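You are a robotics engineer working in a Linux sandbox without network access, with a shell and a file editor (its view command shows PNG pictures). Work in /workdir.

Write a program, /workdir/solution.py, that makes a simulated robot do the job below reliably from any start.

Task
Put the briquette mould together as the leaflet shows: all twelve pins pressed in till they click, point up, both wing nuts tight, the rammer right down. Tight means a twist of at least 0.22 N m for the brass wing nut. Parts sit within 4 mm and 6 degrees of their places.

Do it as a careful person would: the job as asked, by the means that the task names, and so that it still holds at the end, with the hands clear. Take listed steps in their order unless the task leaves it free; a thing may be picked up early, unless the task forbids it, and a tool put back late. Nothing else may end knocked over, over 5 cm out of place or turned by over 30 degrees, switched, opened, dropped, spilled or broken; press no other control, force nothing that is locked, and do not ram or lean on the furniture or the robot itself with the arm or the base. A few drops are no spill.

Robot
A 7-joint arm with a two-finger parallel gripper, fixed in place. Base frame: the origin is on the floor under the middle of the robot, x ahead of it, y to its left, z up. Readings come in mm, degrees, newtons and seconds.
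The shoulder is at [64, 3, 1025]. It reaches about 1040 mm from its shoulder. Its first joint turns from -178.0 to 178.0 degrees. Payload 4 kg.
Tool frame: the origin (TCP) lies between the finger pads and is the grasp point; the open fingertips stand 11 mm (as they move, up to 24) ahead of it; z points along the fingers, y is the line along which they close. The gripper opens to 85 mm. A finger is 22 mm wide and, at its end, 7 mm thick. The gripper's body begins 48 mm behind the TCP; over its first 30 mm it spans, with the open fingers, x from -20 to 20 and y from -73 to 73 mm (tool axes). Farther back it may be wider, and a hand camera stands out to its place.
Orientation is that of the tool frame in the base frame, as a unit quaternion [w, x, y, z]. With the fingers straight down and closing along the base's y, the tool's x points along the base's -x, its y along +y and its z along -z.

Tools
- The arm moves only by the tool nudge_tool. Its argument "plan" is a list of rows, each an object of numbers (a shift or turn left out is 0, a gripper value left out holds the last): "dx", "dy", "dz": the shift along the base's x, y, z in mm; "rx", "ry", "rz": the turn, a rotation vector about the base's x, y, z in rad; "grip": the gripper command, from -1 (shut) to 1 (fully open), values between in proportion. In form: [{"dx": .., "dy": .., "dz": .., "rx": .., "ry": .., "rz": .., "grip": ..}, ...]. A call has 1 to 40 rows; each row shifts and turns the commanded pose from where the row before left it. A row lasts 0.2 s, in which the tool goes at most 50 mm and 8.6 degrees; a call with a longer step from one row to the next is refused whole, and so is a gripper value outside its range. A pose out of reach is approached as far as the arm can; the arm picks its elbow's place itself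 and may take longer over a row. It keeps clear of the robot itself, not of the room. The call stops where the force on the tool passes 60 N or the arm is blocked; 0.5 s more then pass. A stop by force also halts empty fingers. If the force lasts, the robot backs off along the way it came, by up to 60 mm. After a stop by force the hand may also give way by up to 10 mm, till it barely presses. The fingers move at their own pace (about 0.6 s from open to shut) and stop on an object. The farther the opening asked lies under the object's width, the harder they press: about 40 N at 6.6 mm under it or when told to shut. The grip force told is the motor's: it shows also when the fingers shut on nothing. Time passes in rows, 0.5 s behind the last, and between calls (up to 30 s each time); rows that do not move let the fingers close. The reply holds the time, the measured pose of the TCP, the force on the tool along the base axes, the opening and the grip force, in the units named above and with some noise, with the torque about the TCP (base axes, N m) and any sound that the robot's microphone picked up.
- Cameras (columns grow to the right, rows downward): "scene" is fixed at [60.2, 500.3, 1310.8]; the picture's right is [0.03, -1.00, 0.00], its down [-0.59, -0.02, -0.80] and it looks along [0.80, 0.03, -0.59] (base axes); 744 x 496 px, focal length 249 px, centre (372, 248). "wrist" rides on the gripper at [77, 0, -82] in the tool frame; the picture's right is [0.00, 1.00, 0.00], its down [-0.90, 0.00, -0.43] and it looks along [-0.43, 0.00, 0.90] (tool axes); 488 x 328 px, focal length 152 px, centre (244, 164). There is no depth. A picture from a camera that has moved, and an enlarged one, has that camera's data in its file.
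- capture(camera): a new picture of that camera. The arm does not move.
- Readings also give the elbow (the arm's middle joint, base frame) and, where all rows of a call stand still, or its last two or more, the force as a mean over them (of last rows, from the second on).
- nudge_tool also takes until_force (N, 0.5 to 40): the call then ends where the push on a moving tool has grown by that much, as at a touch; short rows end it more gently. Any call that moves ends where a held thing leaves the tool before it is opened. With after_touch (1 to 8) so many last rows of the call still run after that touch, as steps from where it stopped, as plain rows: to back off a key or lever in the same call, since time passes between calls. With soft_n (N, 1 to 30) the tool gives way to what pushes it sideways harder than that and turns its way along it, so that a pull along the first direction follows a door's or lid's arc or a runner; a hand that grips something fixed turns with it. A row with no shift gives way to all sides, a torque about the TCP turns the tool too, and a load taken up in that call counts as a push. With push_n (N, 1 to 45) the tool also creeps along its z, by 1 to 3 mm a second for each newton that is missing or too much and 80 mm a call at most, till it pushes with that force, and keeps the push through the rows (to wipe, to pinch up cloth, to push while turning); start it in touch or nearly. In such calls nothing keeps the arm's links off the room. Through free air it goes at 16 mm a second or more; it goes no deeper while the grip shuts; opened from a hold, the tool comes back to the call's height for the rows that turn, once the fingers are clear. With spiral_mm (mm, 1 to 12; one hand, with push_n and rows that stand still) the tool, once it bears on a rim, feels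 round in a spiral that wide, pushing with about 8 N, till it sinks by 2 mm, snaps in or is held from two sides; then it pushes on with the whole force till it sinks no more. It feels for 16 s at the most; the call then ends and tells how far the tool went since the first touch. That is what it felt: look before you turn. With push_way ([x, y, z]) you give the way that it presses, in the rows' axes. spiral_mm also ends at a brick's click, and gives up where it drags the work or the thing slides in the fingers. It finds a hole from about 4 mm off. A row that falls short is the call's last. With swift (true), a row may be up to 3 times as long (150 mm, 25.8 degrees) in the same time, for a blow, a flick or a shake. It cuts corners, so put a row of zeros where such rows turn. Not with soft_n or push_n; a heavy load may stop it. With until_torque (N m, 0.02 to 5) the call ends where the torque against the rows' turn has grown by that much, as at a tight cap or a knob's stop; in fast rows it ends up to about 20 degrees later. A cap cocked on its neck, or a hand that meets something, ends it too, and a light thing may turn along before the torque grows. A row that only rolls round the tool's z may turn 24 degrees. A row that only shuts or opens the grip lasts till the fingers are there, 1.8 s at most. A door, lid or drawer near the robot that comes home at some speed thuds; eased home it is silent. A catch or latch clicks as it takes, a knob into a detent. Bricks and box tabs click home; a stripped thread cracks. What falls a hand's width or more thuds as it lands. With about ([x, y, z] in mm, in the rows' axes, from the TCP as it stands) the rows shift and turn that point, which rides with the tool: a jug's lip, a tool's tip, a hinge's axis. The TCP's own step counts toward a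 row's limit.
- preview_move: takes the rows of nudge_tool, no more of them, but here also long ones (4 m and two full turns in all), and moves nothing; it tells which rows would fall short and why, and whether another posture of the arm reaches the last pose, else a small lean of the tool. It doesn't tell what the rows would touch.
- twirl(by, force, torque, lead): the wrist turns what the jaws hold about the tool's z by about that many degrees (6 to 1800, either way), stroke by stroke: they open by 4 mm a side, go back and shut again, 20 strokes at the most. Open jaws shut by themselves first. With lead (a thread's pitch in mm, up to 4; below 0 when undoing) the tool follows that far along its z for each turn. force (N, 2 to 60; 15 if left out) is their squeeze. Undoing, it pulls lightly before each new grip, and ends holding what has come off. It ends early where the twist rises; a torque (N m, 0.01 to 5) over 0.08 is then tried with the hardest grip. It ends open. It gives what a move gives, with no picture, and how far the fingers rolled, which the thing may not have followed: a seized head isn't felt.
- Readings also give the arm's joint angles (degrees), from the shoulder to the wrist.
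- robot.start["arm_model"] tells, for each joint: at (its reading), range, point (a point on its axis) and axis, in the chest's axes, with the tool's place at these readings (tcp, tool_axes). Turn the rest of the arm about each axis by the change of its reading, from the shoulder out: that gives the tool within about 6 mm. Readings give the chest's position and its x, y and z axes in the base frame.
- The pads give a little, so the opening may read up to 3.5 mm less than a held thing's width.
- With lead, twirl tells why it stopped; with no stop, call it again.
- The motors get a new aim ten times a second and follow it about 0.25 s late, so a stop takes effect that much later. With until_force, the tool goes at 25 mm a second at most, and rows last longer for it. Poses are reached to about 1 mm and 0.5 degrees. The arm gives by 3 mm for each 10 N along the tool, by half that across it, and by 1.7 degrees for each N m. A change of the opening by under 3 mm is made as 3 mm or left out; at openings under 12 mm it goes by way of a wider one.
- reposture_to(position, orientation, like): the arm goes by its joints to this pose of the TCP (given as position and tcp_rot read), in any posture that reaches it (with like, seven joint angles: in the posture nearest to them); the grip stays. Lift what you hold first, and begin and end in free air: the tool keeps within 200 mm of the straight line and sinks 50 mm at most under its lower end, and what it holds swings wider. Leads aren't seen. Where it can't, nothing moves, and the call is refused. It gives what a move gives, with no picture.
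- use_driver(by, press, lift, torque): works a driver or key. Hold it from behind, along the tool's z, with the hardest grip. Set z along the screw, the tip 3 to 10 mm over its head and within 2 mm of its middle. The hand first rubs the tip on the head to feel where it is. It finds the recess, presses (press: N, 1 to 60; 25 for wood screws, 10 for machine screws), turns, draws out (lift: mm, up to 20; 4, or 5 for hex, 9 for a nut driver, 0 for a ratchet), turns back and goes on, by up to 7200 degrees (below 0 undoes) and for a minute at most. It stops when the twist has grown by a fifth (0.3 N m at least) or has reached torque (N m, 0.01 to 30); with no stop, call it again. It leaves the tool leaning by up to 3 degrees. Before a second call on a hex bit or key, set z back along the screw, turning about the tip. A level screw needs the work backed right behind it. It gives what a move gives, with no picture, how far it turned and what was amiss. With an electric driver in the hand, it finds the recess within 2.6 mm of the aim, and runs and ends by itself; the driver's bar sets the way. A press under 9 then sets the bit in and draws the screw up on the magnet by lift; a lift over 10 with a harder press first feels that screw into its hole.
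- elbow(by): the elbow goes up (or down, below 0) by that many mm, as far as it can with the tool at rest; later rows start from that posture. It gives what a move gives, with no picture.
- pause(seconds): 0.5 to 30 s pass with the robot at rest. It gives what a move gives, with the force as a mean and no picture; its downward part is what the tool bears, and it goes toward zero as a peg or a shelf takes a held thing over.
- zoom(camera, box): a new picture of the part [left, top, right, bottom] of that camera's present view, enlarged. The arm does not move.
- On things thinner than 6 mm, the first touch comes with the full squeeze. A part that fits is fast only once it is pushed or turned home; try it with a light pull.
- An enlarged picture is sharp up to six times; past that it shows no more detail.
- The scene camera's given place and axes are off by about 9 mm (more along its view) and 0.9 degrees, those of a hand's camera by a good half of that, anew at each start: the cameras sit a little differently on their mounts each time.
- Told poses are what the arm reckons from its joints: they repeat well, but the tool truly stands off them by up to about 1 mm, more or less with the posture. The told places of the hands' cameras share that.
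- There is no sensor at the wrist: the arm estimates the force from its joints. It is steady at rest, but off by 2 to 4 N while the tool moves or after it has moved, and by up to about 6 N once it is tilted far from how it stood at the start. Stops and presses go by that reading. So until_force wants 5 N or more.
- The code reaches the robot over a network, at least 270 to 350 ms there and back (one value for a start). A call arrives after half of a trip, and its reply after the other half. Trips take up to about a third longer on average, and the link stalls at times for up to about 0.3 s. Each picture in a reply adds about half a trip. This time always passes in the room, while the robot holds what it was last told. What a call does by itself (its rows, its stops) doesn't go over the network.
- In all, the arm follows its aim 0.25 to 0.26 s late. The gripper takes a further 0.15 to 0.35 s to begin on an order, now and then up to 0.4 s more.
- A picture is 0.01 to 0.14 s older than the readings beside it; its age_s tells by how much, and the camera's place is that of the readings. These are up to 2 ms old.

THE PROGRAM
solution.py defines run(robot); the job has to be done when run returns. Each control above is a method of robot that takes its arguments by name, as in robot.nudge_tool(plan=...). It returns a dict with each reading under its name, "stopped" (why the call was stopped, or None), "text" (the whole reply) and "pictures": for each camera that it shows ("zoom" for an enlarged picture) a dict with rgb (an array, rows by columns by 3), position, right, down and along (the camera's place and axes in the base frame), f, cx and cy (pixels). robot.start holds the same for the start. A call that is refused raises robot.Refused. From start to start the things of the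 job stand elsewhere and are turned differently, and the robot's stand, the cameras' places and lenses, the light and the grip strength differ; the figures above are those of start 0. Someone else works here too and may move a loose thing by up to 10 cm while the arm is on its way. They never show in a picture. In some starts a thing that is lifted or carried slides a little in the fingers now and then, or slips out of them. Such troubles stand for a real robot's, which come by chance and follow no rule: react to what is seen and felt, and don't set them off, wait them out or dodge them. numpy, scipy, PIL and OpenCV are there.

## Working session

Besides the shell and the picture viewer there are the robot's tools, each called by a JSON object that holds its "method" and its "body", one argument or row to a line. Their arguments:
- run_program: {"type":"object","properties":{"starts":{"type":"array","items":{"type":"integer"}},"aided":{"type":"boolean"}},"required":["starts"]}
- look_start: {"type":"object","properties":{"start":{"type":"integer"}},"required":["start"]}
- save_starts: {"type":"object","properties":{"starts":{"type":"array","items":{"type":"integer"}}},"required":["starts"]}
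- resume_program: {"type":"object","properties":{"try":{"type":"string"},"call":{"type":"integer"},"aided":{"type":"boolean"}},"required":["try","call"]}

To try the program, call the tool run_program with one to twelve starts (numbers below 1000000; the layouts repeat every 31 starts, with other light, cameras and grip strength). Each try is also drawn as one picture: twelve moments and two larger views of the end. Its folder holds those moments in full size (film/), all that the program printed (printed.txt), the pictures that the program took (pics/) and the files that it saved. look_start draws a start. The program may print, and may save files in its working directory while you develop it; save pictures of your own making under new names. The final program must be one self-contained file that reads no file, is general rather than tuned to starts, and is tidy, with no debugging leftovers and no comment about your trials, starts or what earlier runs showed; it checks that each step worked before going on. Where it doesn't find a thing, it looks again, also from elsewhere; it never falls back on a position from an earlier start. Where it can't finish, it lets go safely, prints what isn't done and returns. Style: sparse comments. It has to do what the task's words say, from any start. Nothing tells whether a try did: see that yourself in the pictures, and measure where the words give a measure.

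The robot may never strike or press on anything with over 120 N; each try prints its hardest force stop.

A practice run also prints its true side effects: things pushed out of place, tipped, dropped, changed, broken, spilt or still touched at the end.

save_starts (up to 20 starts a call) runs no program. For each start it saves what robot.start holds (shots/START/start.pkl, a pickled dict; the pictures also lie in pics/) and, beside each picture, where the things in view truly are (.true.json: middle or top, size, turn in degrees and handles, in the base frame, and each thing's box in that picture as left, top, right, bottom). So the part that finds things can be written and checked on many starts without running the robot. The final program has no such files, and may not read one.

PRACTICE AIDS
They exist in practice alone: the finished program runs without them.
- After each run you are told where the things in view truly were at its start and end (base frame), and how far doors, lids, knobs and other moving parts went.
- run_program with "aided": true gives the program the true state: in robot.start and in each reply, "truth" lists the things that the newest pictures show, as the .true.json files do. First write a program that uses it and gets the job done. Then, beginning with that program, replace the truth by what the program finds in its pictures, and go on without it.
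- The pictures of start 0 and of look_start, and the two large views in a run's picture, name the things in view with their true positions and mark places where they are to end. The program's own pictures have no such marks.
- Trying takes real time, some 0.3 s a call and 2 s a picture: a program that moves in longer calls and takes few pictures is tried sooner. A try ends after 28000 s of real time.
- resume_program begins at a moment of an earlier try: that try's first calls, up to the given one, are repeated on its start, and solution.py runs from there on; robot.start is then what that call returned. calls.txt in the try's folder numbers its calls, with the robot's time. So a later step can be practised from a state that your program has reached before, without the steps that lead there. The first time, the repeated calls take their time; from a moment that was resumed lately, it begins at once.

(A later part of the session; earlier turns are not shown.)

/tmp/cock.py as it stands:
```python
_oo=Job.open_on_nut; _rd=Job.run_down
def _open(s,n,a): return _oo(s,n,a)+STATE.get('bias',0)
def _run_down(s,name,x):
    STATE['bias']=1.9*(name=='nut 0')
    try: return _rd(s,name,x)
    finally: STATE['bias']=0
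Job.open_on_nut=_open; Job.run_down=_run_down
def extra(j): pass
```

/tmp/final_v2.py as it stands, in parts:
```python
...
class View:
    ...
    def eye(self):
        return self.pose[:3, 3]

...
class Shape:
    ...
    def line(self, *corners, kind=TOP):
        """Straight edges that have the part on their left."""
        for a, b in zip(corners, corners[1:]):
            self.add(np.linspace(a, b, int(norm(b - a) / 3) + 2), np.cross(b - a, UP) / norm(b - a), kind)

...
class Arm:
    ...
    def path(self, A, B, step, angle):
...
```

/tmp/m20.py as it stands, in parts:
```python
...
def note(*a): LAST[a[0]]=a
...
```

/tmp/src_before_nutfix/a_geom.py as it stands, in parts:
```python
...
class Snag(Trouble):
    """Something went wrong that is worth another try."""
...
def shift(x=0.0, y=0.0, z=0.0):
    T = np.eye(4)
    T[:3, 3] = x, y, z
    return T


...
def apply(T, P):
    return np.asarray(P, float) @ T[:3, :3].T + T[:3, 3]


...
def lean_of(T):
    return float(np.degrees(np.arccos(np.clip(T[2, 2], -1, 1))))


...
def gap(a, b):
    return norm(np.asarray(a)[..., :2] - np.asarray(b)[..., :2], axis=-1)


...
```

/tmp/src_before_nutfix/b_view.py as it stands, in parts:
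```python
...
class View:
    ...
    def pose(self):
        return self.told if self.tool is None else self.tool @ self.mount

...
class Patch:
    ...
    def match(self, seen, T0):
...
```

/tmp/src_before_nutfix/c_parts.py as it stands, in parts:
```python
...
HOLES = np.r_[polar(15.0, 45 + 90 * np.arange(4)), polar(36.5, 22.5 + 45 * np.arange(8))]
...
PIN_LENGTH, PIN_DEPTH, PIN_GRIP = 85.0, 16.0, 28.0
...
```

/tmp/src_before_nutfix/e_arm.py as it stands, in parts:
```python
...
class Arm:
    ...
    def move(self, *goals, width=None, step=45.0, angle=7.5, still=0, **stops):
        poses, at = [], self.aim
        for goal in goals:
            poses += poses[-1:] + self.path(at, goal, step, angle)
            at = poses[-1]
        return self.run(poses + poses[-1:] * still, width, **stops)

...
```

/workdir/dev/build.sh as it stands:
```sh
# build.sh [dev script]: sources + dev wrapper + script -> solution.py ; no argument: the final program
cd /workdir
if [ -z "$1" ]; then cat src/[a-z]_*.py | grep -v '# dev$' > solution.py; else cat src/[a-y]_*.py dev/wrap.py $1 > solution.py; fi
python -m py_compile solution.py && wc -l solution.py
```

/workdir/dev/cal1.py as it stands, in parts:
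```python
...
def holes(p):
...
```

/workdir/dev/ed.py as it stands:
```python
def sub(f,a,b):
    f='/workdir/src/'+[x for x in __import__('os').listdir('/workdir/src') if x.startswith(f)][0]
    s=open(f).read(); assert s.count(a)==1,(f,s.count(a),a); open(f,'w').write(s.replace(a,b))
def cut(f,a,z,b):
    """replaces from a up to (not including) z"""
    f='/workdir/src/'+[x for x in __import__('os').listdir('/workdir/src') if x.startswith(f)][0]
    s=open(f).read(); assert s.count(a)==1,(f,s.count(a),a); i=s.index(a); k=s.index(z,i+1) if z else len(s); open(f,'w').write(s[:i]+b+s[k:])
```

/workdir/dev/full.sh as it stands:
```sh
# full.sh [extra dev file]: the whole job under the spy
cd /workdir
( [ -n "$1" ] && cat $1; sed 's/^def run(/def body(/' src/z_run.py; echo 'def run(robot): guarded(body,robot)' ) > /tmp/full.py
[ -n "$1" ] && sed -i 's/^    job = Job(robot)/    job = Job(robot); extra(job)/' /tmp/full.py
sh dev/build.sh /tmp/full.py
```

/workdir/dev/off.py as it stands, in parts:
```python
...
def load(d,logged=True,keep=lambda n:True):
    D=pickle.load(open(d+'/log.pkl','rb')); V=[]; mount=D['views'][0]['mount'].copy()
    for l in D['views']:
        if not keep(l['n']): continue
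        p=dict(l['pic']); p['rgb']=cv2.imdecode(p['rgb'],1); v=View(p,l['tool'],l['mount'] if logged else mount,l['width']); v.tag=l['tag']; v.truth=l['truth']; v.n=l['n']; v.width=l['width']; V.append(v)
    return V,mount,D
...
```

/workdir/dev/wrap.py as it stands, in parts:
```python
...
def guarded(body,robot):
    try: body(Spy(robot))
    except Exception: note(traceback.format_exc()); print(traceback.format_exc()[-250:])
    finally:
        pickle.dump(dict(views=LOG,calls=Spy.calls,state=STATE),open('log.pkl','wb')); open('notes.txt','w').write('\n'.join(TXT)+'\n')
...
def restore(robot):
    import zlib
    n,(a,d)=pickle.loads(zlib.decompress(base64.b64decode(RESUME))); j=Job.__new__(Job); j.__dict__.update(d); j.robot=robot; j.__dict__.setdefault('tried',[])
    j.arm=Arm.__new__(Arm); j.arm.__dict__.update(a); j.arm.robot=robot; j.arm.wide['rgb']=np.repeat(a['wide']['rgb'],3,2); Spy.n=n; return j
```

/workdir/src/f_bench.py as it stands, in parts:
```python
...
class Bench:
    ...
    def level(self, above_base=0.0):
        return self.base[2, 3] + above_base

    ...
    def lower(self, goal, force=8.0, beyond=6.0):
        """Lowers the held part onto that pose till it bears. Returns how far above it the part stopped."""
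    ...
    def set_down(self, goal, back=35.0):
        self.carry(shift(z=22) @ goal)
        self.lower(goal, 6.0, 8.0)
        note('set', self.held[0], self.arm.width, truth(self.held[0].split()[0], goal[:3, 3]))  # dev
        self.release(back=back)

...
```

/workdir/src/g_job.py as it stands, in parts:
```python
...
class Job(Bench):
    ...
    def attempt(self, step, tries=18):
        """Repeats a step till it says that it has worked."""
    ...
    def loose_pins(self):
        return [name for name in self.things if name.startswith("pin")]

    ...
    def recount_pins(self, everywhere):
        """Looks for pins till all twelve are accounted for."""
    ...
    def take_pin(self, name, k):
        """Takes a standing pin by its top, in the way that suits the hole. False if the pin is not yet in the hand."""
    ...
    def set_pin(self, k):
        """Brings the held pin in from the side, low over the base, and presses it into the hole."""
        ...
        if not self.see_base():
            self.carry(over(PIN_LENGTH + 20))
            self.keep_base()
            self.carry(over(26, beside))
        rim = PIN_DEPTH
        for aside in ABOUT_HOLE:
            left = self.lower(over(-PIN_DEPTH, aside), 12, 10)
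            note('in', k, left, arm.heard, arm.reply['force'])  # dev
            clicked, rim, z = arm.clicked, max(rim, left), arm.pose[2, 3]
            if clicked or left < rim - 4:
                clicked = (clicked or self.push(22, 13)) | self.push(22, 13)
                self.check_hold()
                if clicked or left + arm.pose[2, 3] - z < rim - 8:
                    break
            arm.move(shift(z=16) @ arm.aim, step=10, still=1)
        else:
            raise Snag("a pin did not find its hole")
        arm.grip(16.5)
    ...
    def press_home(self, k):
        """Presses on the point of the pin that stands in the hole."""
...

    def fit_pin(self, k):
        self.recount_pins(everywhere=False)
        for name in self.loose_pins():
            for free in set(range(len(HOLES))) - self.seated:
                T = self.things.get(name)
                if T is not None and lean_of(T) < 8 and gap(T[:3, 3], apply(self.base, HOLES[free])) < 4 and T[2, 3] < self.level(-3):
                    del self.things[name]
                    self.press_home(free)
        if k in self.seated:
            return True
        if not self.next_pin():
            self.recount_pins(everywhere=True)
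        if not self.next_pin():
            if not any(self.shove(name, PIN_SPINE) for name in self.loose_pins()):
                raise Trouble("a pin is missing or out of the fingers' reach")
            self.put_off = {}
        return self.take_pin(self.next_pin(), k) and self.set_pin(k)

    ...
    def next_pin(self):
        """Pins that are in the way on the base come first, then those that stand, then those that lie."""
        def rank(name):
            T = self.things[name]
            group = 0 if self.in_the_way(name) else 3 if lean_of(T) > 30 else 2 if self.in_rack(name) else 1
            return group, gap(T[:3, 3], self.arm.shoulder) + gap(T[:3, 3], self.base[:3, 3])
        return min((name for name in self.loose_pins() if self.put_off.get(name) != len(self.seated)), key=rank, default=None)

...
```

View /tmp/a.png

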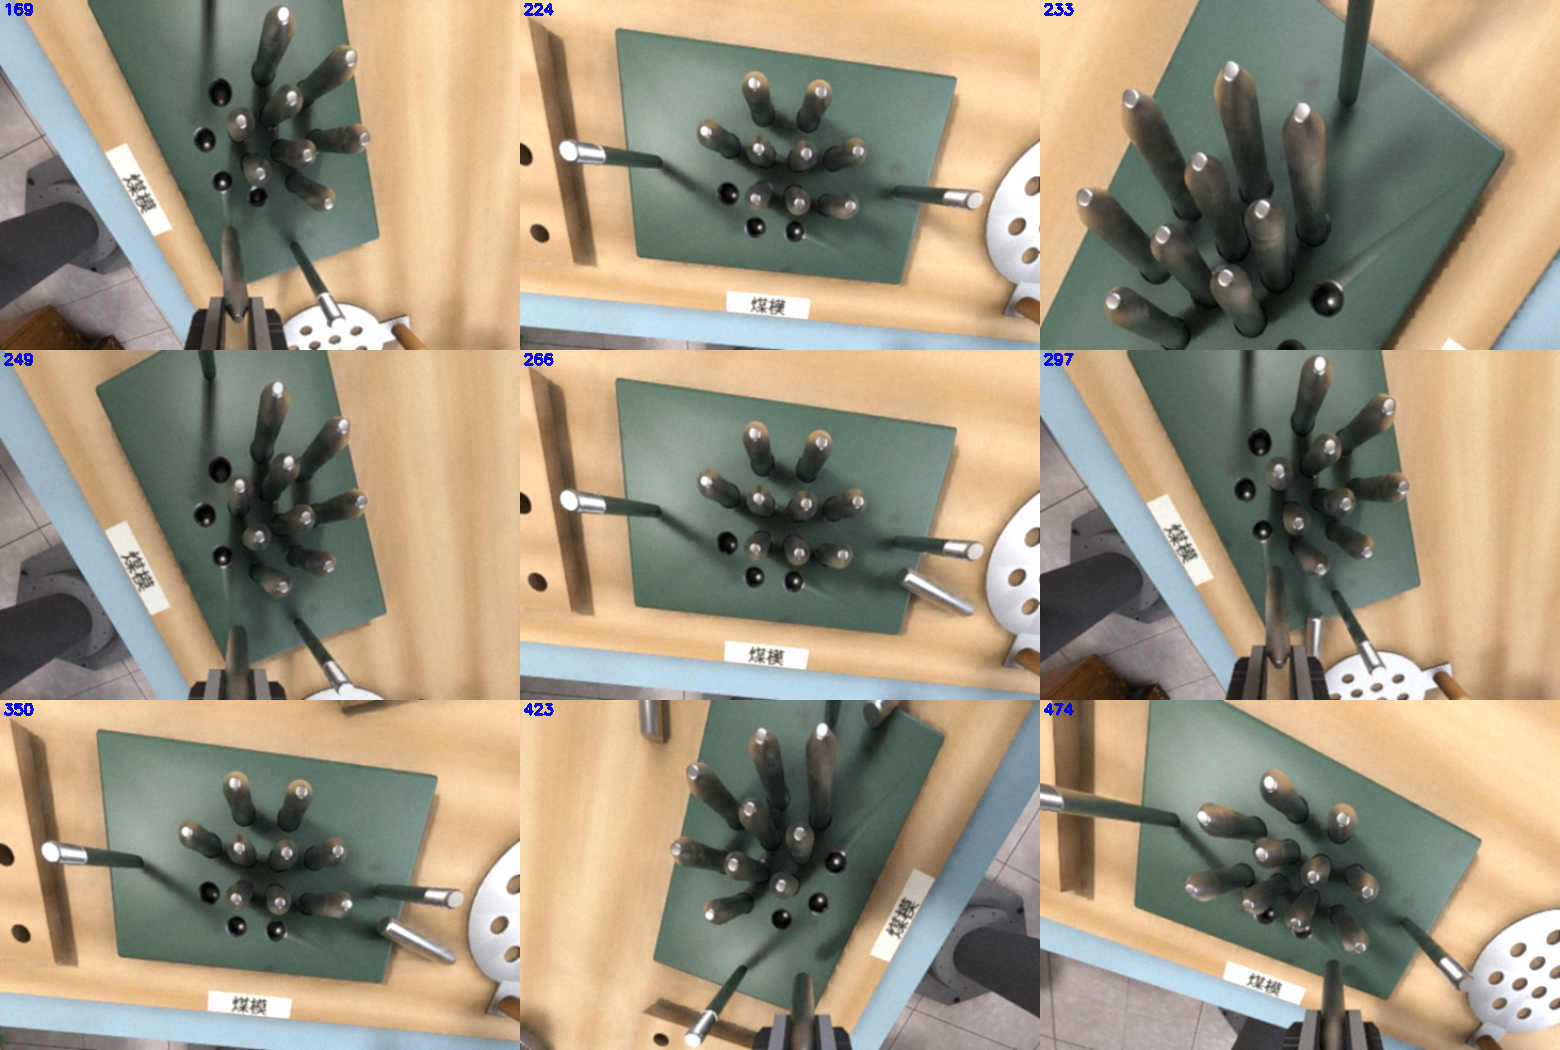

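```bash
cd /workdir && grep -h "\] home" runs/*/notes.txt | awk '{print $5,$6}' | sort | uniq -c | sort -k3 -n | awk '{printf "%s:%s(%s) ", $2,$3,$1}'; cat > solution.py <<'E'
def run(robot):
    s = robot.start
    print({k: s.get(k) for k in ("position", "force", "heard", "stopped", "gripper_width")})
    r = robot.capture(camera="scene")
    r2 = robot.capture(camera="wrist")
    for t in (r.get("truth") or []) + (r2.get("truth") or []):
        if "pin" in t["name"] and abs(t["centre"][0] - 465) < 9 and abs(t["centre"][1] - 446) < 9: print(t["centre"], t["tilt"])
E
```

```text
False:-42.4(1) False:-41.5(1) False:-41.1(1) False:-40.8(1) False:-36.1(1) False:-32.0(1) False:-26.6(1) False:-0.1(1) False:0.0(3) False:0.1(3) False:0.2(4) False:0.3(1) False:15.9(1) 
```

{"method": "resume_program", "body": {
  "try": "045_start109",
  "call": 185,
  "aided": true
}}

```text
start 109: the program ran to its end; ended at 363 s after 2 calls; force stops 0; side effects: bm pin1 is still touched; picture: runs/047_start109/film.png
truly, at the start (base frame, mm): briquette lifter middle [583.0, 308.0, 767.0], turned -45.0 degrees; mould barrel middle [778.0, 319.0, 784.0], turned -45.0 degrees; coal rammer middle [372.0, 774.0, 805.0], turned -165.0 degrees; core pin middle [180.0, 633.0, 789.0], turned -45.0 degrees; core pin middle [211.0, 602.0, 789.0], turned -45.0 degrees; core pin middle [242.0, 571.0, 789.0], turned -45.0 degrees; core pin middle [273.0, 540.0, 789.0], turned -45.0 degrees; core pin middle [215.0, 668.0, 789.0], turned -45.0 degrees; core pin middle [247.0, 637.0, 789.0], turned -45.0 degrees; core pin middle [278.0, 606.0, 789.0], turned -45.0 degrees; core pin middle [309.0, 575.0, 789.0], turned -45.0 degrees; core pin middle [251.0, 704.0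, 789.0], turned -45.0 degrees; core pin middle [282.0, 673.0, 789.0], turned -45.0 degrees; core pin middle [313.0, 641.0, 789.0], turned -45.0 degrees; core pin middle [344.0, 610.0, 789.0], turned -45.0 degrees; brass wing nut middle [575.0, 133.0, 743.0], turned 96.0 degrees
truly, at the end (base frame, mm): briquette lifter middle [583.0, 308.0, 767.0], turned -45.0 degrees; mould barrel middle [778.0, 319.0, 784.0], turned -45.0 degrees; coal rammer middle [372.0, 774.0, 805.0], turned -165.0 degrees; core pin middle [447.0, 428.0, 799.0], turned -53.0 degrees; core pin middle [445.0, 493.0, 793.0], turned -42.0 degrees; core pin middle [416.0, 460.0, 793.0], turned -45.0 degrees; core pin middle [446.0, 460.0, 793.0], turned -45.0 degrees; core pin middle [215.0, 668.0, 789.0], turned -45.0 degrees; core pin middle [417.0, 494.0, 793.0], turned -48.0 degrees; core pin middle [465.0, 474.0, 793.0], turned -47.0 degrees; core pin middle [431.0, 475.0, 794.0], turned -45.0 degrees; core pin middle [251.0, 704.0, 789.0], turned -45.0 degrees; core pin middle [282.0, 673.0, 789.0], turned -45.0 degrees; core pin middle [465.0, 446.0, 793.0], turned -42.0 degrees; core pin middle [431.0, 445.0, 794.0], turned -45.0 degrees; brass wing nut middle [575.0, 133.0, 743.0], turned 96.0 degrees
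{'position': [447.5, 427.8, 865.9], 'force': [-1.5, 0.6, 4.3], 'heard': None, 'stopped': "stopped in row 7: the force on the tool changed by as much as was asked; the commanded pose now lies on the row's line, as far along as the tool got", 'gripper_width': 0.0}
[465.0, 446.0, 793.0] 0
[465.0, 446.0, 793.0] 0
```

```bash
cd /workdir && cat > /tmp/p.py <<'E'
import json,cv2,numpy as np,sys
exec(open('/tmp/final_v2.py').read())
d='/workdir/runs/045_start109/pics/'
w=json.load(open(d+'000_wrist.json')) if __import__('os').path.exists(d+'000_wrist.json') else None
print(w and {k:v for k,v in w.items()})
M=np.eye(4); M[:3,0]=[0,1,0]; M[:3,1]=[-.90,0,-.43]; M[:3,2]=[-.43,0,.90]; M[:3,3]=[77,0,-82]
ims=[]
for n in (140,155,169,249,297,423):
    j=json.load(open(d+f'{n:03d}_zoom.json')); im=cv2.imread(d+f'{n:03d}_zoom.png'); k=3
    im=cv2.resize(im,None,fx=k,fy=k,interpolation=cv2.INTER_CUBIC)
    def pr(p):
        q=inv(M)@np.r_[p,1]; return np.array([j['f']*q[0]/q[2]+j['cx'],j['f']*q[1]/q[2]+j['cy']])*k
    for x in (4,-4):
        for y in (-6,6): cv2.line(im,tuple(pr([x,y,10]).astype(int).tolist()),tuple(pr([x,y,80]).astype(int).tolist()),(0,255*(x>0),255),1)
    c=pr([0,0,45]).astype(int); im=cv2.copyMakeBorder(im,300,300,300,300,0)[c[1]+300-260:c[1]+300+220,c[0]+300-125:c[0]+300+125].copy()
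    cv2.putText(im,str(n),(3,14),0,0.5,(255,0,0),2); ims.append(im)
cv2.imwrite('/tmp/a.png',np.hstack(ims))
E
python /tmp/p.py
```

```text
{'position': [-82.8, 374.9, 1160.1], 'right': [-0.0003, 1.0, -0.0011], 'down': [0.9025, 0.0007, 0.4306], 'along': [0.4306, -0.001, -0.9025], 'f': 152.2, 'cx': 244.0, 'cy': 164.0, 'age_s': 0.023}
```

View /tmp/a.png

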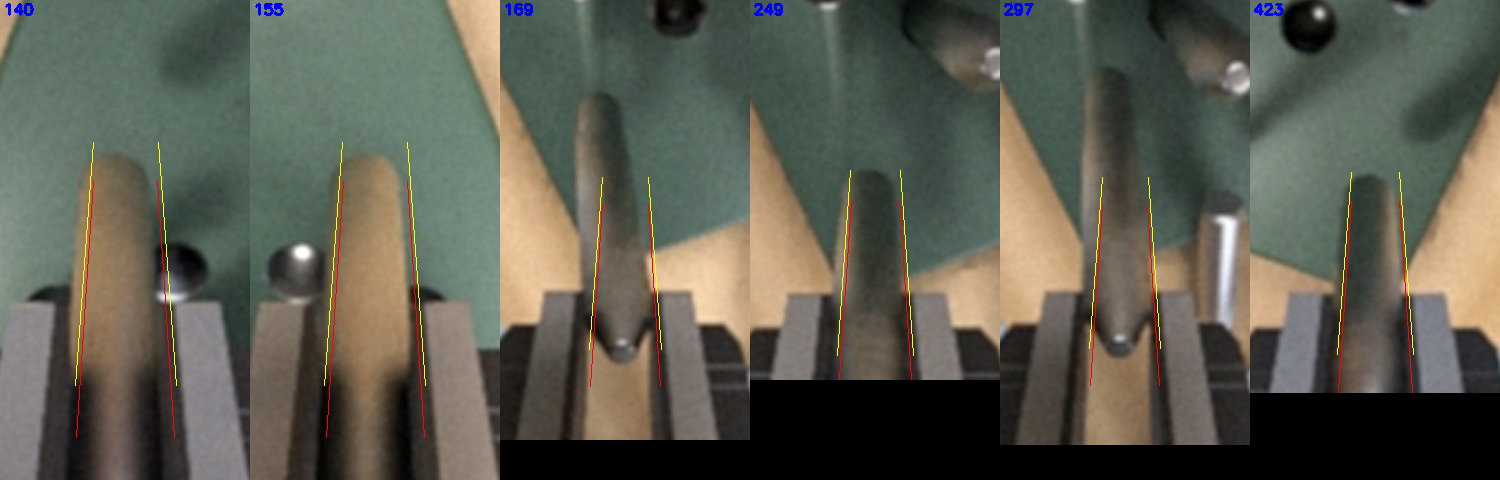

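```bash
cd /workdir && python - <<'E'
import glob,re
for f in sorted(glob.glob('runs/0[234]*/notes.txt')):
    L=open(f).read().split('\n'); grp=[]
    def flush():
        ins=[g for g in grp if '] in ' in g]
        if len(ins)>1 or any('] home' in g for g in grp) or (ins and float(ins[0].split()[4])>9):
            print(f[5:-10],' '.join((g.split()[4]+('s' if 'snap' in g else '') if '] in ' in g else 'P'+('s' if 'snap' in g else '') if '] push' in g else '|'+' '.join(g.split()[2:7])) for g in grp)[:200], 'k',ins[0].split()[3] if ins else '')
    for l in L:
        if '] in ' in l or '] push' in l or '] home' in l or ('SNAG' in l and grp): grp.append(l)
        elif grp: 
            if any('] in ' in g for g in grp): flush()
            grp=[]
E
sed -n '/def recount_pins/,/def pin_spots/p' src/g_job.py; sed -n '/def measure_pin/,/def recount_pins/p' src/g_job.py
```

```text
025_start5 27.6 14.7 P P |home 5 False 15.9 k 5
025_start5 15.2 15.2 15.1 15.0 14.9 14.9 15.2 14.6 14.6 14.7 10.5 P 14.3 14.4 13.7 |SNAG a pin did not k 5
025_start5 27.6 27.4 27.2 26.9 26.4 26.4 26.2 25.8 25.2 24.9 26.1 26.1 25.8 25.7 |SNAG a pin did not k 6
025_start5 27.1 27.2 27.1 27.2 26.8 26.7 26.4 26.0 25.9 25.1 26.4 26.6 26.1 25.6 |SNAG a pin did not k 6
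025_start5 27.12 27.02 26.92 26.62 26.52 26.42 26.32 25.82 25.22 24.92 25.12 24.32 23.32 20.72 P P |home 6 False -42.4 k 6
025_start5 27.4 26.9 27.1 27.0 26.8 26.4 26.3 25.7 25.5 25.0 24.7 24.0 23.6 22.0 P |SNAG a pin did not k 6
025_start5 27.5 27.5 27.4 27.0 27.0 26.8 26.4 25.8 25.8 25.7 26.2 26.4 26.2 26.0 |SNAG a pin did not k 6
025_start8 8.52 P P |home 8 False -40.8 k 8
025_start8 16.72 16.12 14.22 12.22 P -5.38 P P |home 8 False -32.0 k 8
025_start8 5.38 P P |home 8 False -26.6 k 8
025_start8 15.87 14.97 12.67 10.47 P P |home 8 False -36.1 k 8
027_start15 17.58 16.98 16.98 16.88 16.58 15.88 15.38 15.98 14.68 13.18 P 5.28 P P |home 1 False -41.1 k 1
028_start18 31.6 k 7
038_start48 16.02 15.52 15.72 15.42 15.32 14.62 13.82 11.82 P P P |home 2 False -41.5 k 2
038_start48 31.62 31.52 30.22 30.22 27.22 P P k 2
038_start48 15.26 15.36 15.36 15.26 15.16 2.16 Ps P k 3
038_start75 32.5 32.6 32.8 33.1 33.3 33.7 k 4
    def recount_pins(self, everywhere):
        """Looks for pins till all twelve are accounted for."""
        if not self.pins_missing():
            return
        self.follow_base()
        places = self.places("pin", self.base[:3, 3])
        places.insert(1, np.r_[self.things["rack"][:2, 3], places[0][2]])
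        for place in places if everywhere else places[:3]:
            views, found = self.pin_views(place), []
            for rough in spot_pins(views, place, 135):
                mark = apply(rough, (PIN_LENGTH - 3 if lean_of(rough) < 45 else PIN_LENGTH / 2) * UP)
                if self.off_known_pins(mark):
                    share = fit_standing_pin(views, mark + 3 * UP, ((0, 1), (7, 6)))[1] if lean_of(rough) < 45 else 0.62
                    found.append((rough, mark, share))
            for rough, mark, _ in sorted(found, key=lambda f: -f[2])[:5]:
                if self.off_known_pins(mark) and (T := self.measure_pin(rough)) is not None:
                    self.add_pin(T)
                    if not self.pins_missing():
                        return

    def pins_missing(self):
        return len(self.loose_pins()) + len(self.seated) < len(HOLES)

    def pin_spots(self, name, room, reach):
    def measure_pin(self, rough):
        """The pose of a pin not yet known that stands or lies about there, or None."""
        tip, middle = apply(rough, np.outer((PIN_LENGTH, 50), UP))
        views = [self.view(middle, 58, side, lean, 115, 0) for side, lean in ((-60, 22), (0, -8), (60, 22))]
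        tips = find_tips(views, tip, 24, np.arange(-15, 16, 1.5)) if lean_of(rough) < 45 else []
        standing = [fit_standing_pin(views, p) for p in list(filter(self.off_known_pins, tips))[:2]]
        found = [(T, share - 0.58) for T, share in standing if share]
        if all(margin < 0.15 for _, margin in found):
            ground = Relief(middle, self.level(-BASE_THICK - BOARD_THICK), [self.bulk(name)[0] for name in ("board", "rack", "base")])
            T, share = fit_lying_pin(views, ground, middle)
            found.append((T, share - 0.4 - 0.15 * (lean_of(T) < 45)))
        note('measure pin', lean_of(rough) < 45, [(round(s, 2), apply(inv(self.base) @ T, [0, 0, 42.5]).round(), round(lean_of(T))) for T, s in found], truth('pin', middle, 22))  # dev
        found = [(T, margin) for T, margin in found if margin > 0 and self.off_known_pins(*apply(T, np.outer((10, 40, 70), UP)))]
        return max(found, key=lambda f: f[1])[0] if found else None

    def recount_pins(self, everywhere):
```

```bash
cd /workdir && sed -n '/^# A pin: origin/,/^def find_tips/p' src/c_pin.py | head -40; python - <<'E'
import glob,re,pickle,numpy as np
allw=[]
for f in sorted(glob.glob('runs/0[234]*/notes.txt')):
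    try: C={c[0]:c for c in pickle.load(open(f.replace('notes.txt','log.pkl'),'rb'))['calls']}
    except Exception as e: continue
    prev=''
    for l in open(f):
        m=re.match(r'\[(\d+) \d+\] in (\d+) (\S+)',l)
        if m and '] in ' not in prev and '] push' not in prev:
            n=int(m[1]); w=[C[i][3].get('gripper_width') for i in range(n-6,n+1) if i in C]
            if float(m[3])>9 or np.ptp(w[1:])>0.5: print(f[5:-10],m[2],m[3],w)
            else: allw.append(w[-3]-w[1])
        prev=l
print(len(allw),np.percentile(allw,[0,1,50,99,100]))
E
```

```text
# A pin: origin in the middle of its flat end, z toward the point.
PIN = Solid([np.concatenate(BULK["pin"])])
PIN_SPINE = np.outer(np.linspace(4, PIN_LENGTH - 4, 13), UP)


def standing_pin_shape():
    """Origin at the point."""
    s = Shape()
    s.ring([0, 0, 0], 2.25)
    s.rod((0, 0), 6.0, -10, 0, taper=0.375)
    s.rod((0, 0), 6.0, -60, -10)
    return s


def lying_pin_shape():
    """Origin in the middle, x along it."""
    s = Shape(steeliness, period=180)
    for y in (-6.0, 6.0):
        s.line(np.array([6.5 * y, y, 0]), np.array([-6.5 * y, y, 0]))
    return s


def tip_map(views, centre, half):
    """How much each place on that level looks like a pin's small bare top, and the places."""
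    total, count = 0.0, 0.0
    for view in views:
        rgb, valid, P = view.plan(shift(*centre), half, 1.0)
        pale = (rgb[..., 2] - 0.5 * rgb[..., 0]) / (cv2.GaussianBlur(rgb[..., 0], (0, 0), 8) + 30)
        image = cv2.GaussianBlur(3 * pale + 9 * steeliness(rgb), (0, 0), 1.0)
        around = np.max([np.roll(image, (v, u), (0, 1)) for u, v, _ in np.rint(polar(7.5, np.arange(0, 360, 30))).astype(int)], 0)
        valid = ndimage.binary_erosion(valid, iterations=8)
        total, count = total + np.tanh(np.maximum(image - around, 0)) * valid, count + valid
    return total / np.maximum(count, 2), P


def find_tips(views, centre, half, heights):Traceback (most recent call last):
  File "<stdin>", line 11, in <module>
    return _methods._ptp(a, axis=axis, out=out, **kwargs)
           ~~~~~~~~~~~~~^^^^^^^^^^^^^^^^^^^^^^^^^^^^^^^^^
    umr_maximum(a, axis, None, out, keepdims),
    ~~~~~~~~~~~^^^^^^^^^^^^^^^^^^^^^^^^^^^^^^
TypeError: '>=' not supported between instances of 'float' and 'NoneType'
```

```bash
cd /workdir && python - <<'E'
import glob,re,pickle,numpy as np
allw=[]
for f in sorted(glob.glob('runs/0[234]*/notes.txt')):
    try: C={c[0]:c for c in pickle.load(open(f.replace('notes.txt','log.pkl'),'rb'))['calls']}
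    except Exception as e: continue
    prev=''
    for l in open(f):
        m=re.match(r'\[(\d+) \d+\] in (\d+) (\S+)',l)
        if m and '] in ' not in prev and '] push' not in prev:
            n=int(m[1]); w=[C[i][3].get('gripper_width') for i in range(n-5,n+1) if i in C]; w=[x for x in w if x is not None]
            if float(m[3])>9 or np.ptp(w)>0.5: print(f[5:-10],m[2],m[3],w)
            else: allw.append(w[-3]-w[0])
        prev=l
print(len(allw),np.percentile(allw,[0,1,50,99,100]))
E
```

```text
025_start5 5 27.6 [12.0, 12.0, 12.0, 12.0, 12.0]
025_start5 5 15.2 [11.5, 11.5, 11.5, 11.5, 11.5]
025_start5 6 27.6 [11.5, 11.5, 11.5, 11.5, 11.5]
025_start5 6 27.1 [11.5, 11.5, 11.5, 11.5, 11.5]
025_start5 6 27.12 [11.5, 11.5, 11.5, 11.5, 11.5]
025_start5 6 27.4 [11.5, 11.5, 11.5, 11.5, 11.5]
025_start5 6 27.5 [12.0, 12.0, 12.0, 12.0, 11.5]
025_start8 6 4.47 [12.2, 12.2, 12.2, 12.2, 11.5]
025_start8 4 2.0 [12.2, 12.2, 12.2, 12.2, 11.5]
025_start8 7 0.0 [12.2, 12.2, 12.2, 12.2, 11.5]
025_start8 8 16.72 [12.2, 12.2, 12.2, 12.2, 11.5]
025_start8 8 15.87 [12.2, 12.2, 12.2, 12.2, 11.5]
026_start8 5 -0.3 [12.2, 12.2, 12.2, 12.2, 11.5]
026_start8 4 0.2 [12.2, 12.2, 12.2, 12.2, 11.5]
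026_start8 11 4.1 [12.2, 12.2, 12.2, 12.2, 11.5]
026_start8 8 2.3 [12.2, 12.2, 12.2, 12.2, 11.5]
026_start8 10 3.9 [12.2, 12.2, 12.2, 12.2, 11.5]
027_start13 6 2.3 [12.2, 12.2, 12.2, 12.2, 11.5]
027_start13 5 0.5 [12.2, 12.2, 12.2, 12.2, 11.5]
027_start13 7 1.5 [12.2, 12.2, 12.2, 12.2, 11.5]
027_start13 4 0.1 [12.2, 12.2, 12.2, 12.2, 11.5]
027_start13 8 0.3 [12.2, 12.2, 12.2, 12.2, 11.5]
027_start13 11 1.0 [12.2, 12.2, 12.2, 12.2, 11.5]
027_start13 9 0.3 [12.2, 12.2, 12.2, 12.2, 11.5]
027_start13 10 0.8 [12.2, 12.2, 12.2, 12.2, 11.5]
027_start15 1 17.58 [11.6, 11.6, 11.6, 11.6, 11.6]
028_start18 7 31.6 [12.0, 12.0, 11.2, 11.2, 10.8]
032_start31 5 -0.4 [12.1, 12.1, 12.1, 12.1, 11.5]
032_start31 4 -0.2 [12.1, 12.1, 12.1, 12.1, 11.5]
032_start31 7 -0.8 [12.1, 12.1, 12.1, 12.1, 11.5]
032_start31 10 4.0 [12.1, 12.1, 12.1, 12.1, 11.5]
032_start43 7 -0.3 [12.1, 12.1, 12.1, 12.1, 11.5]
032_start43 10 0.3 [12.1, 12.1, 12.1, 12.1, 11.5]
032_start43 9 1.0 [12.1, 12.1, 12.1, 12.1, 11.5]
033_start34 6 -0.2 [12.2, 12.2, 12.2, 12.2, 11.5]
033_start34 4 0.9 [12.2, 12.2, 12.2, 12.2, 11.5]
033_start34 10 -0.8 [12.2, 12.2, 12.2, 12.2, 11.5]
033_start34 9 3.4 [12.2, 12.2, 12.2, 12.2, 11.5]
036_start66 6 1.9 [12.1, 12.1, 12.1, 12.1, 11.5]
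036_start66 7 4.9 [12.1, 12.1, 12.1, 12.1, 11.5]
036_start66 11 4.3 [12.1, 12.1, 12.1, 12.1, 11.5]
036_start66 8 1.5 [12.1, 12.1, 12.1, 12.1, 11.5]
036_start66 10 5.2 [12.1, 12.1, 12.1, 12.1, 11.5]
036_start66 9 3.06 [12.1, 12.1, 12.1, 12.1, 11.5]
038_start48 2 16.02 [11.5, 11.5, 11.5, 11.5, 11.5]
038_start48 2 31.62 [11.5, 11.5, 11.2, 11.2, 11.2]
038_start48 3 15.26 [11.5, 11.5, 11.5, 11.5, 11.5]
038_start48 6 1.65 [12.2, 12.2, 12.2, 12.2, 11.5]
038_start48 4 1.63 [12.2, 12.2, 12.2, 12.2, 11.5]
038_start75 4 32.5 [12.0, 12.0, 11.2, 11.2, 11.2]
039_start48 5 -0.2 [12.2, 12.2, 12.2, 12.2, 11.5]
039_start48 8 0.7 [12.2, 12.2, 12.2, 12.2, 11.5]
039_start48 10 0.9 [12.2, 12.2, 11.5, 11.5, 11.5]
039_start48 9 1.4 [12.2, 12.2, 12.2, 12.2, 11.5]
044_start22 5 1.0 [12.1, 12.1, 12.1, 12.1, 11.5]
044_start22 8 1.4 [12.1, 12.1, 12.1, 12.1, 11.5]
044_start22 10 0.1 [12.1, 12.1, 11.5, 11.5, 11.5]
044_start22 9 1.4 [12.1, 12.1, 12.1, 12.1, 11.5]
859 [-0.5 -0.4  0.   0.   0. ]
```

```bash
cd /workdir && python - <<'E'
import sys; sys.path.insert(0,'dev')
from ed import *
cut('g_','''    def fit_pin(self, k):''','''        if not self.next_pin():
            self.recount_pins(everywhere=True)''','''    def press_standing_pins(self):
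        """Presses home the loose pins that stand in holes. Returns those that are jammed."""
        jammed = []
        for name in self.loose_pins():
            T = self.things[name]
            off = gap(apply(self.base, HOLES), T[:3, 3])
            if off.min() < 4 and off.argmin() not in self.seated and lean_of(T) < 8 and T[2, 3] < self.level(-3):
                if self.press_home(int(off.argmin())):
                    del self.things[name]
                else:
                    jammed.append(name)
        return jammed

    def fit_pin(self, k):
        self.recount_pins(everywhere=False)
        jammed = self.press_standing_pins()
        if k in self.seated:
            return True
        if jammed:
            return self.take_pin(jammed[0], k) and self.set_pin(k)
''')
sub('g_','''            clicked, rim, z = arm.clicked, max(rim, left), arm.pose[2, 3]
''','''            if left > PIN_DEPTH + 7:
                self.held = self.held[0], self.held[1] @ shift(z=-min(left - PIN_DEPTH, 20))
                arm.move(shift(z=16) @ arm.aim, step=10, still=1)
                raise Snag("a pin has slid down in the fingers")
            clicked, rim, z = arm.clicked, max(rim, left), arm.pose[2, 3]
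''')
sub('f_','self.lower(goal, 6.0, 8.0)','self.lower(goal, 6.0, 22.0)')
E
ls dev; grep -l RESUME dev/*; cat dev/res*.* 2>/dev/null | head -30; sh dev/full.sh /tmp/cock.py
```

```text
X0.npy
X1.npy
again.sh
build.sh
cal1.py
cal2.py
calls.py
d1.py
d2.py
ed.py
final_v1.py
full.sh
kin.py
last.sh
lib0.py
m.py
mont.py
off.py
old_job.py
p1.py
p2.py
r1.py
r2.py
r3.py
r4.py
rep.py
resume.py
sab.py
skip.sh
survey.py
wrap.py
dev/resume.py
dev/wrap.py
# python dev/resume.py RUN label script : builds a solution.py that goes on from that checkpoint
import sys,pickle,base64,zlib,os
cp=pickle.load(open(sys.argv[1]+'/log.pkl','rb'))['state']['cp'][sys.argv[2]]
open('/tmp/res.py','w').write('RESUME=%r\n'%base64.b64encode(zlib.compress(pickle.dumps(cp))).decode()+open(sys.argv[3]).read())
os.system('sh /workdir/dev/build.sh /tmp/res.py'); print('resume at call',cp[0])
2500 solution.py
```

{"method": "run_program", "body": {
  "starts": [109,110]
}}

```text
start 109: the program ran to its end; ended at 1506 s after 713 calls; force stops 0; side effects: none; picture: runs/048_start109/film.png
truly, at the start (base frame, mm): briquette lifter middle [583.0, 308.0, 767.0], turned -45.0 degrees; mould barrel middle [778.0, 319.0, 784.0], turned -45.0 degrees; coal rammer middle [372.0, 774.0, 805.0], turned -165.0 degrees; core pin middle [180.0, 633.0, 789.0], turned -45.0 degrees; core pin middle [211.0, 602.0, 789.0], turned -45.0 degrees; core pin middle [242.0, 571.0, 789.0], turned -45.0 degrees; core pin middle [273.0, 540.0, 789.0], turned -45.0 degrees; core pin middle [215.0, 668.0, 789.0], turned -45.0 degrees; core pin middle [247.0, 637.0, 789.0], turned -45.0 degrees; core pin middle [278.0, 606.0, 789.0], turned -45.0 degrees; core pin middle [309.0, 575.0, 789.0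], turned -45.0 degrees; core pin middle [251.0, 704.0, 789.0], turned -45.0 degrees; core pin middle [282.0, 673.0, 789.0], turned -45.0 degrees; core pin middle [313.0, 641.0, 789.0], turned -45.0 degrees; core pin middle [344.0, 610.0, 789.0], turned -45.0 degrees; brass wing nut middle [575.0, 133.0, 743.0], turned 96.0 degrees
truly, at the end (base frame, mm): briquette lifter middle [431.0, 460.0, 787.0], turned 135.0 degrees; mould barrel middle [432.0, 460.0, 809.0], turned 134.0 degrees; coal rammer middle [431.0, 460.0, 830.0], turned 135.0 degrees; core pin middle [445.0, 426.0, 793.0], turned -48.0 degrees; core pin middle [445.0, 493.0, 793.0], turned -43.0 degrees; core pin middle [416.0, 460.0, 793.0], turned -29.0 degrees; core pin middle [447.0, 460.0, 793.0], turned -45.0 degrees; core pin middle [417.0, 426.0, 794.0], turned -37.0 degrees; core pin middle [418.0, 493.0, 793.0], turned -49.0 degrees; core pin middle [465.0, 474.0, 793.0], turned -47.0 degrees; core pin middle [431.0, 475.0, 793.0], turned -46.0 degrees; core pin middle [398.0, 474.0, 793.0], turned -139.0 degrees; core pin middle [465.0, 446.0, 793.0], turned -43.0 degrees; core pin middle [431.0, 445.0, 793.0], turned -45.0 degrees; brass wing nut middle [375.0, 517.0, 858.0], turned -93.0 degrees; brass wing nut middle [488.0, 403.0, 858.0], turned 106.0 degrees
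Trying again: the pin 5 slipped from the fingers.
Trying again: the nut 0 slipped from the fingers.
The mould is assembled.

start 110: the program ran to its end; ended at 1482 s after 662 calls; force stops 0; side effects: none; picture: runs/048_start110/film.png
truly, at the start (base frame, mm): briquette lifter middle [643.0, 233.0, 767.0], turned -135.0 degrees; mould barrel middle [837.0, 181.0, 784.0], turned 35.0 degrees; coal rammer middle [458.0, 618.0, 805.0], turned 168.0 degrees; core pin middle [215.0, 527.0, 789.0], turned -45.0 degrees; core pin middle [247.0, 496.0, 789.0], turned -45.0 degrees; core pin middle [278.0, 465.0, 789.0], turned -45.0 degrees; core pin middle [309.0, 434.0, 789.0], turned -45.0 degrees; core pin middle [251.0, 562.0, 789.0], turned -45.0 degrees; core pin middle [282.0, 531.0, 789.0], turned -45.0 degrees; core pin middle [313.0, 500.0, 789.0], turned -45.0 degrees; core pin middle [344.0, 469.0, 789.0], turned -45.0 degrees; core pin middle [286.0, 598.0, 789.0], turned -45.0 degrees; core pin middle [317.0, 567.0, 789.0], turned -45.0 degrees; core pin middle [348.0, 535.0, 789.0], turned -45.0 degrees; core pin middle [380.0, 504.0, 789.0], turned -45.0 degrees; brass wing nut middle [600.0, 43.0, 743.0], turned 5.0 degrees
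truly, at the end (base frame, mm): briquette lifter middle [467.0, 354.0, 787.0], turned 135.0 degrees; mould barrel middle [466.0, 356.0, 809.0], turned -46.0 degrees; coal rammer middle [465.0, 354.0, 830.0], turned 135.0 degrees; core pin middle [480.0, 320.0, 793.0], turned -46.0 degrees; core pin middle [480.0, 388.0, 793.0], turned -45.0 degrees; core pin middle [451.0, 354.0, 793.0], turned -45.0 degrees; core pin middle [481.0, 354.0, 793.0], turned -45.0 degrees; core pin middle [432.0, 340.0, 793.0], turned 65.0 degrees; core pin middle [452.0, 388.0, 793.0], turned -52.0 degrees; core pin middle [500.0, 368.0, 793.0], turned -48.0 degrees; core pin middle [466.0, 369.0, 793.0], turned -46.0 degrees; core pin middle [452.0, 321.0, 794.0], turned -42.0 degrees; core pin middle [432.0, 368.0, 793.0], turned -43.0 degrees; core pin middle [500.0, 340.0, 793.0], turned -45.0 degrees; core pin middle [466.0, 339.0, 793.0], turned -45.0 degrees; brass wing nut middle [410.0, 411.0, 858.0], turned -41.0 degrees
Trying again: a pin has slid down in the fingers.
The mould is assembled.
```

```bash
cd /workdir && for s in 109 110; do echo "== $s"; awk '/checkpoint 10/{p=1} /checkpoint 11/{p=0} p' runs/048_start$s/notes.txt | cut -c1-130; done; grep -B4 -A16 "slid down" runs/048_start110/notes.txt | cut -c1-190
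```

```text
== 109
[509 1124] == checkpoint 10
[512 1132] unwound 480 [50.2, 23.9, -1.2, 76.0, 0.5, 80.0, -0.2]
[514 1134] base [ 0.1 -0.1 -0. ] 0.83
[517 1139] on stud 83.44 0.9 [ 0.1  0.1 23.6] -0.07
[524 1155] tighten [ 0.7  0.1 -0.5] 16.0  [] []
[526 1156] on stud 83.09 0.97 [-0.1  0.3 24.7] -0.17
[533 1170] tighten [0.4 1.6 1.5] 16.0  [] []
[535 1172] on stud 82.49 0.94 [-0.1  0.3 26.9] -0.11
[542 1185] tighten [-1.   0.5  0. ] 16.0  [] []
[544 1186] on stud 82.61 0.95 [-0.1  0.4 27.1] -0.21
[551 1200] tighten [1.5 1.2 0.9] 16.3  [] []
[553 1201] on stud 82.68 0.94 [ 0.3  0.3 27.3] -0.21
[562 1222] tighten [1.2 4.8 2.2 1.2 1.5] 16.0  [] []
[564 1223] on stud 82.29 0.9 [ 0.   0.4 27.4] -0.1
[573 1240] tighten [1.7 7.2 2.5 1.  1.2] 16.0  [] []
[575 1241] on stud 81.76 0.96 [-0.1  0.3 27. ] -0.13
[581 1253] tighten [7.4 6.8] 16.3  [] []
[584 1256] on stud 82.04 0.95 [ 0.   0.4 29.5] 0.01
[586 1258] on stud 82.03 0.96 [ 0.   0.3 -0.1] 0.0
[591 1267] tighten [10.9] 16.7  [] []
[594 1271] on stud 81.87 0.97 [-0.1  0.5 31.4] 0.02
[597 1275] base [-0.  -0.1 -0.2] 0.84
[600 1285] unwound 480 [42.7, 23.9, -0.7, 75.9, 0.3, 80.1, -0.1]
[603 1290] on stud 78.93 1.0 [-0.2  0.1 25.3] -0.23
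[607 1303] slacken 6.99 -0.2 None
[609 1304] on stud 79.38 0.85 [ -0.2   0.2 -26.1] -0.15
[613 1312] base [-0.   0.1 -0. ] 0.84
[616 1316] on stud 82.17 0.97 [-0.1  0.5  0.6] -0.18
[622 1326] on stud 82.19 0.93 [ 0.1 -0.1 -0.2] -0.11
[628 1340] on stud 81.36 0.92 [0.3 0.  0.5] -0.27
[634 1357] on stud 80.88 0.94 [ 0.2 -0.2  0.4] -0.09
[640 1373] on stud 80.34 0.91 [ 0.  -0.2  1.1] -0.08
[651 1396] tighten [3.6 2.8 3.5 5.2 5.7 6.  7.7] 16.7  [] []
[654 1399] on stud 79.66 0.95 [-0.1  0.3 29.8] -0.31
[657 1406] unwound 480 [57.6, 24.0, -1.6, 75.7, 0.9, 80.4, -0.5]
[659 1408] base [ 0.1 -0.1 -0. ] 0.84
[662 1414] on stud 79.52 0.95 [-0.2  0.1 -0. ] -0.39
[669 1426] tighten [4.8 5.2 8. ] 16.0  [] []
[672 1429] on stud 79.82 0.94 [-0.3  0.3 27.6] 0.0
[675 1433] base [-0.1 -0.1 -0. ] 0.84
[678 1437] on stud 79.53 0.87 [ 0.   0.2 -0.1] -0.05
[684 1447] tighten [4.5 9.5] 17.3  [] []
[687 1451] on stud 79.4 0.96 [-0.1  0.3 30.7] -0.05
== 110
[558 1267] == checkpoint 10
[560 1273] unwound 480 [48.8, 24.0, -1.2, 75.8, 0.6, 80.3, -0.7]
[562 1275] base [-0.   0.3 -0.1] 0.83
[565 1279] on stud 81.3 0.96 [ 0.3 -0.1  0.1] -0.1
[571 1290] on stud 80.67 0.98 [ 0.1 -0.4 22.6] -0.19
[577 1310] on stud 80.08 0.93 [ 0.2 -0.4 24.7] -0.27
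[584 1327] tighten [1.  1.9 1.2] 15.8  [] []
[586 1328] on stud 80.61 0.94 [ 0.   0.1 25.2] -0.23
[594 1347] tighten [4.6 2.1 2.2 2. ] 15.8  [] []
[596 1348] on stud 79.35 0.91 [ 0.2 -0.2 27. ] -0.26
[601 1364] tighten [11.6] 17.2  [] []
[604 1369] on stud 79.75 0.99 [-0.1  0.1 31. ] -0.24
[607 1377] unwound 480 [48.4, 23.8, -1.4, 76.0, 0.3, 80.2, 0.0]
[609 1379] base [-0.3  0.2 -0.2] 0.84
[612 1383] on stud 79.26 0.93 [ 0.2 -0.3  0.5] -0.2
[617 1394] tighten [11.5] 17.2  [] []
[620 1398] on stud 79.66 0.96 [-0.2 -0.1 30.4] -0.16
[623 1407] unwound 480 [32.0, 23.9, -1.1, 75.8, 0.6, 80.3, -0.1]
[625 1409] base [-0.1 -0.1 -0. ] 0.84
[628 1415] on stud 80.16 0.97 [-0.3 -0.1 -0. ] -0.36
[633 1424] tighten [13.3] 17.2  [] []
[636 1428] on stud 79.78 0.99 [ 0.   0.1 31.2] -0.27
[157 330] push  [ 0.7  0.1 -0.2 -0.2  0.1 -0.2] [-37.1 -15.1  65.4] [0.1, -1.3, 1.8]
[161 338] pin pin 10 [-0.3  0.1 -0. ] 0.04 0.94 tilt 0
[166 350] base [-0.   0.2  0. ] 0.96
[168 354] in 10 31.8  [0.8, -1.0, 1.9]
[169 355] SNAG a pin has slid down in the fingers
[172 363] set pin 10 11.2 []
[177 369] pin pin 10 [ 0.6 -0.2  0. ] 0.2 0.02 tilt 0
[179 372] base [-0.4  0.1 -0. ] 1.0
[191 396] measure pin True [(-0.1, array([18., -7., 33.]), 168)] []
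[197 410] measure pin False [(0.26, array([169., -34., -13.]), 91)] []
[199 416] pin pin 9 [-0.3  0.  -0. ] 0.03 0.94 tilt 0
[204 428] base [ 0.4 -0.2  0. ] 0.97
[206 433] in 10 1.5  [0.3, -0.3, -3.3]
[207 434] push snap [ 0.2  1.  -0.1 -0.  -0.2  0.5] [ 14.9 -36.7  65.9] [0.8, 0.5, 2.3]
[208 436] push  [ 0.1  0.8 -0.2  0.  -0.3  0.5] [ 15.  -36.9  65.8] [1.0, -0.6, 2.6]
[216 451] measure pin False [(0.29, array([169., -34., -15.]), 90)] []
[216 451] right pin pin 0 998 (42, np.float64(-6.1), 0, array([-190.,   20.,   -5.]))
[218 470] check pin 0 [-0.2  0.2  0.  -0.  -0.   0.1] 0.58
[220 475] take pin 0 [ 0.5  0.4  0.5  0.1  0.  -0. ] tilt 42.0 width 12.0 11.9 [2.3, -0.3, 6.7] []
[225 490] set pin 0 11.9 []
[229 498] pin pin 0 [-0.7 -0.5 -0. ] 0.08 1.0 tilt 0
```

```bash
cd /workdir && cat > /tmp/jam.py <<'E'
def body(robot):
    j=restore(robot); j.arm.reply=robot.start; j.arm.aim=j.arm.pose
    j.seated=set(range(8))
    for n in j.loose_pins():
        if min(gap(j.things[n][:3,3],np.array(p)) for p in ((215,668),(251,704),(282,673)))>8: del j.things[n]
    j.lost_at['pin']=apply(j.base,HOLES[11]); note(j.loose_pins())
    j.attempt(lambda: j.fit_pin(11)); note(j.seated)
def run(robot): guarded(body,robot)
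E
python dev/resume.py runs/048_start109 3 /tmp/jam.py
```

```text
2468 solution.py
resume at call 32
```

{"method": "resume_program", "body": {
  "try": "045_start109",
  "call": 186
}}

```text
start 109: the program ran to its end; ended at 469 s after 46 calls; force stops 0; side effects: none; picture: runs/049_start109/film.png
truly, at the start (base frame, mm): briquette lifter middle [583.0, 308.0, 767.0], turned -45.0 degrees; mould barrel middle [778.0, 319.0, 784.0], turned -45.0 degrees; coal rammer middle [372.0, 774.0, 805.0], turned -165.0 degrees; core pin middle [180.0, 633.0, 789.0], turned -45.0 degrees; core pin middle [211.0, 602.0, 789.0], turned -45.0 degrees; core pin middle [242.0, 571.0, 789.0], turned -45.0 degrees; core pin middle [273.0, 540.0, 789.0], turned -45.0 degrees; core pin middle [215.0, 668.0, 789.0], turned -45.0 degrees; core pin middle [247.0, 637.0, 789.0], turned -45.0 degrees; core pin middle [278.0, 606.0, 789.0], turned -45.0 degrees; core pin middle [309.0, 575.0, 789.0], turned -45.0 degrees; core pin middle [251.0, 704.0, 789.0], turned -45.0 degrees; core pin middle [282.0, 673.0, 789.0], turned -45.0 degrees; core pin middle [313.0, 641.0, 789.0], turned -45.0 degrees; core pin middle [344.0, 610.0, 789.0], turned -45.0 degrees; brass wing nut middle [575.0, 133.0, 743.0], turned 96.0 degrees
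truly, at the end (base frame, mm): briquette lifter middle [583.0, 308.0, 767.0], turned -45.0 degrees; mould barrel middle [778.0, 319.0, 784.0], turned -45.0 degrees; coal rammer middle [372.0, 774.0, 805.0], turned -165.0 degrees; core pin middle [445.0, 426.0, 793.0], turned -135.0 degrees; core pin middle [445.0, 494.0, 793.0], turned -42.0 degrees; core pin middle [416.0, 460.0, 793.0], turned -45.0 degrees; core pin middle [446.0, 460.0, 793.0], turned -45.0 degrees; core pin middle [215.0, 668.0, 789.0], turned -45.0 degrees; core pin middle [417.0, 494.0, 793.0], turned -48.0 degrees; core pin middle [465.0, 474.0, 793.0], turned -47.0 degrees; core pin middle [431.0, 475.0, 794.0], turned -45.0 degrees; core pin middle [251.0, 704.0, 789.0], turned -45.0 degrees; core pin middle [282.0, 673.0, 789.0], turned -45.0 degrees; core pin middle [465.0, 446.0, 793.0], turned -42.0 degrees; core pin middle [431.0, 445.0, 794.0], turned -45.0 degrees; brass wing nut middle [575.0, 133.0, 743.0], turned 96.0 degrees
```

```bash
cd /workdir && cut -c1-200 $(ls -d runs/* | tail -1)/notes.txt
```

```text
[32 0] ['pin 6', 'pin 9', 'pin 10']
[34 367] base [-0.1  0.1  0. ] 1.0
[46 389] measure pin True [(0.27, array([ 34., -11.,  33.]), 4)] []
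[49 396] push  [ 1.6  3.1 -0.2  1.1 -1.2 -0.2] [ 31.8 -10.9  99.8] [0.4, 0.8, 4.7]
[50 398] home 11 False 6.4
[56 410] measure pin True [(0.2, array([ 33., -11.,  33.]), 4)] []
[56 410] right pin pin 0 452 (3, np.float64(-8.0), 0, array([300.,  -6., -20.]))
[58 425] check pin 0 [ 0.   0.1 -0.  -0.  -0.   0. ] 0.74
[60 429] take pin 0 [-0.7  0.  -0.2 -0.   0.1 -0.1] tilt 2.78 width 12.0 11.9 [0.8, -0.2, 3.0] []
[64 441] set pin 0 11.9 []
[68 449] pin pin 0 [-1.3  0.1 -0. ] 0.11 0.98 tilt 0
[73 459] base [ 0.3  0.2 -0. ] 0.98
[75 464] in 11 1.07 snap [-0.5, 1.9, -5.8]
[76 466] push  [-0.1  0.7  0.   0.1  0.   0.3] [ 37.  -15.3  65.4] [-1.3, 0.3, 0.2]
[78 469] {0, 1, 2, 3, 4, 5, 6, 7, 11}
```

```bash
cd /workdir && sh dev/build.sh && cp solution.py /tmp/final_v3.py && awk 'length>135{print FNR": "length}' solution.py; grep -n "note(\|truth\|checkpoint\|traceback\|pickle\|open(" solution.py; diff /tmp/final_v2.py solution.py | grep '^[<>]' | wc -l
```

```text
2406 solution.py
88
```

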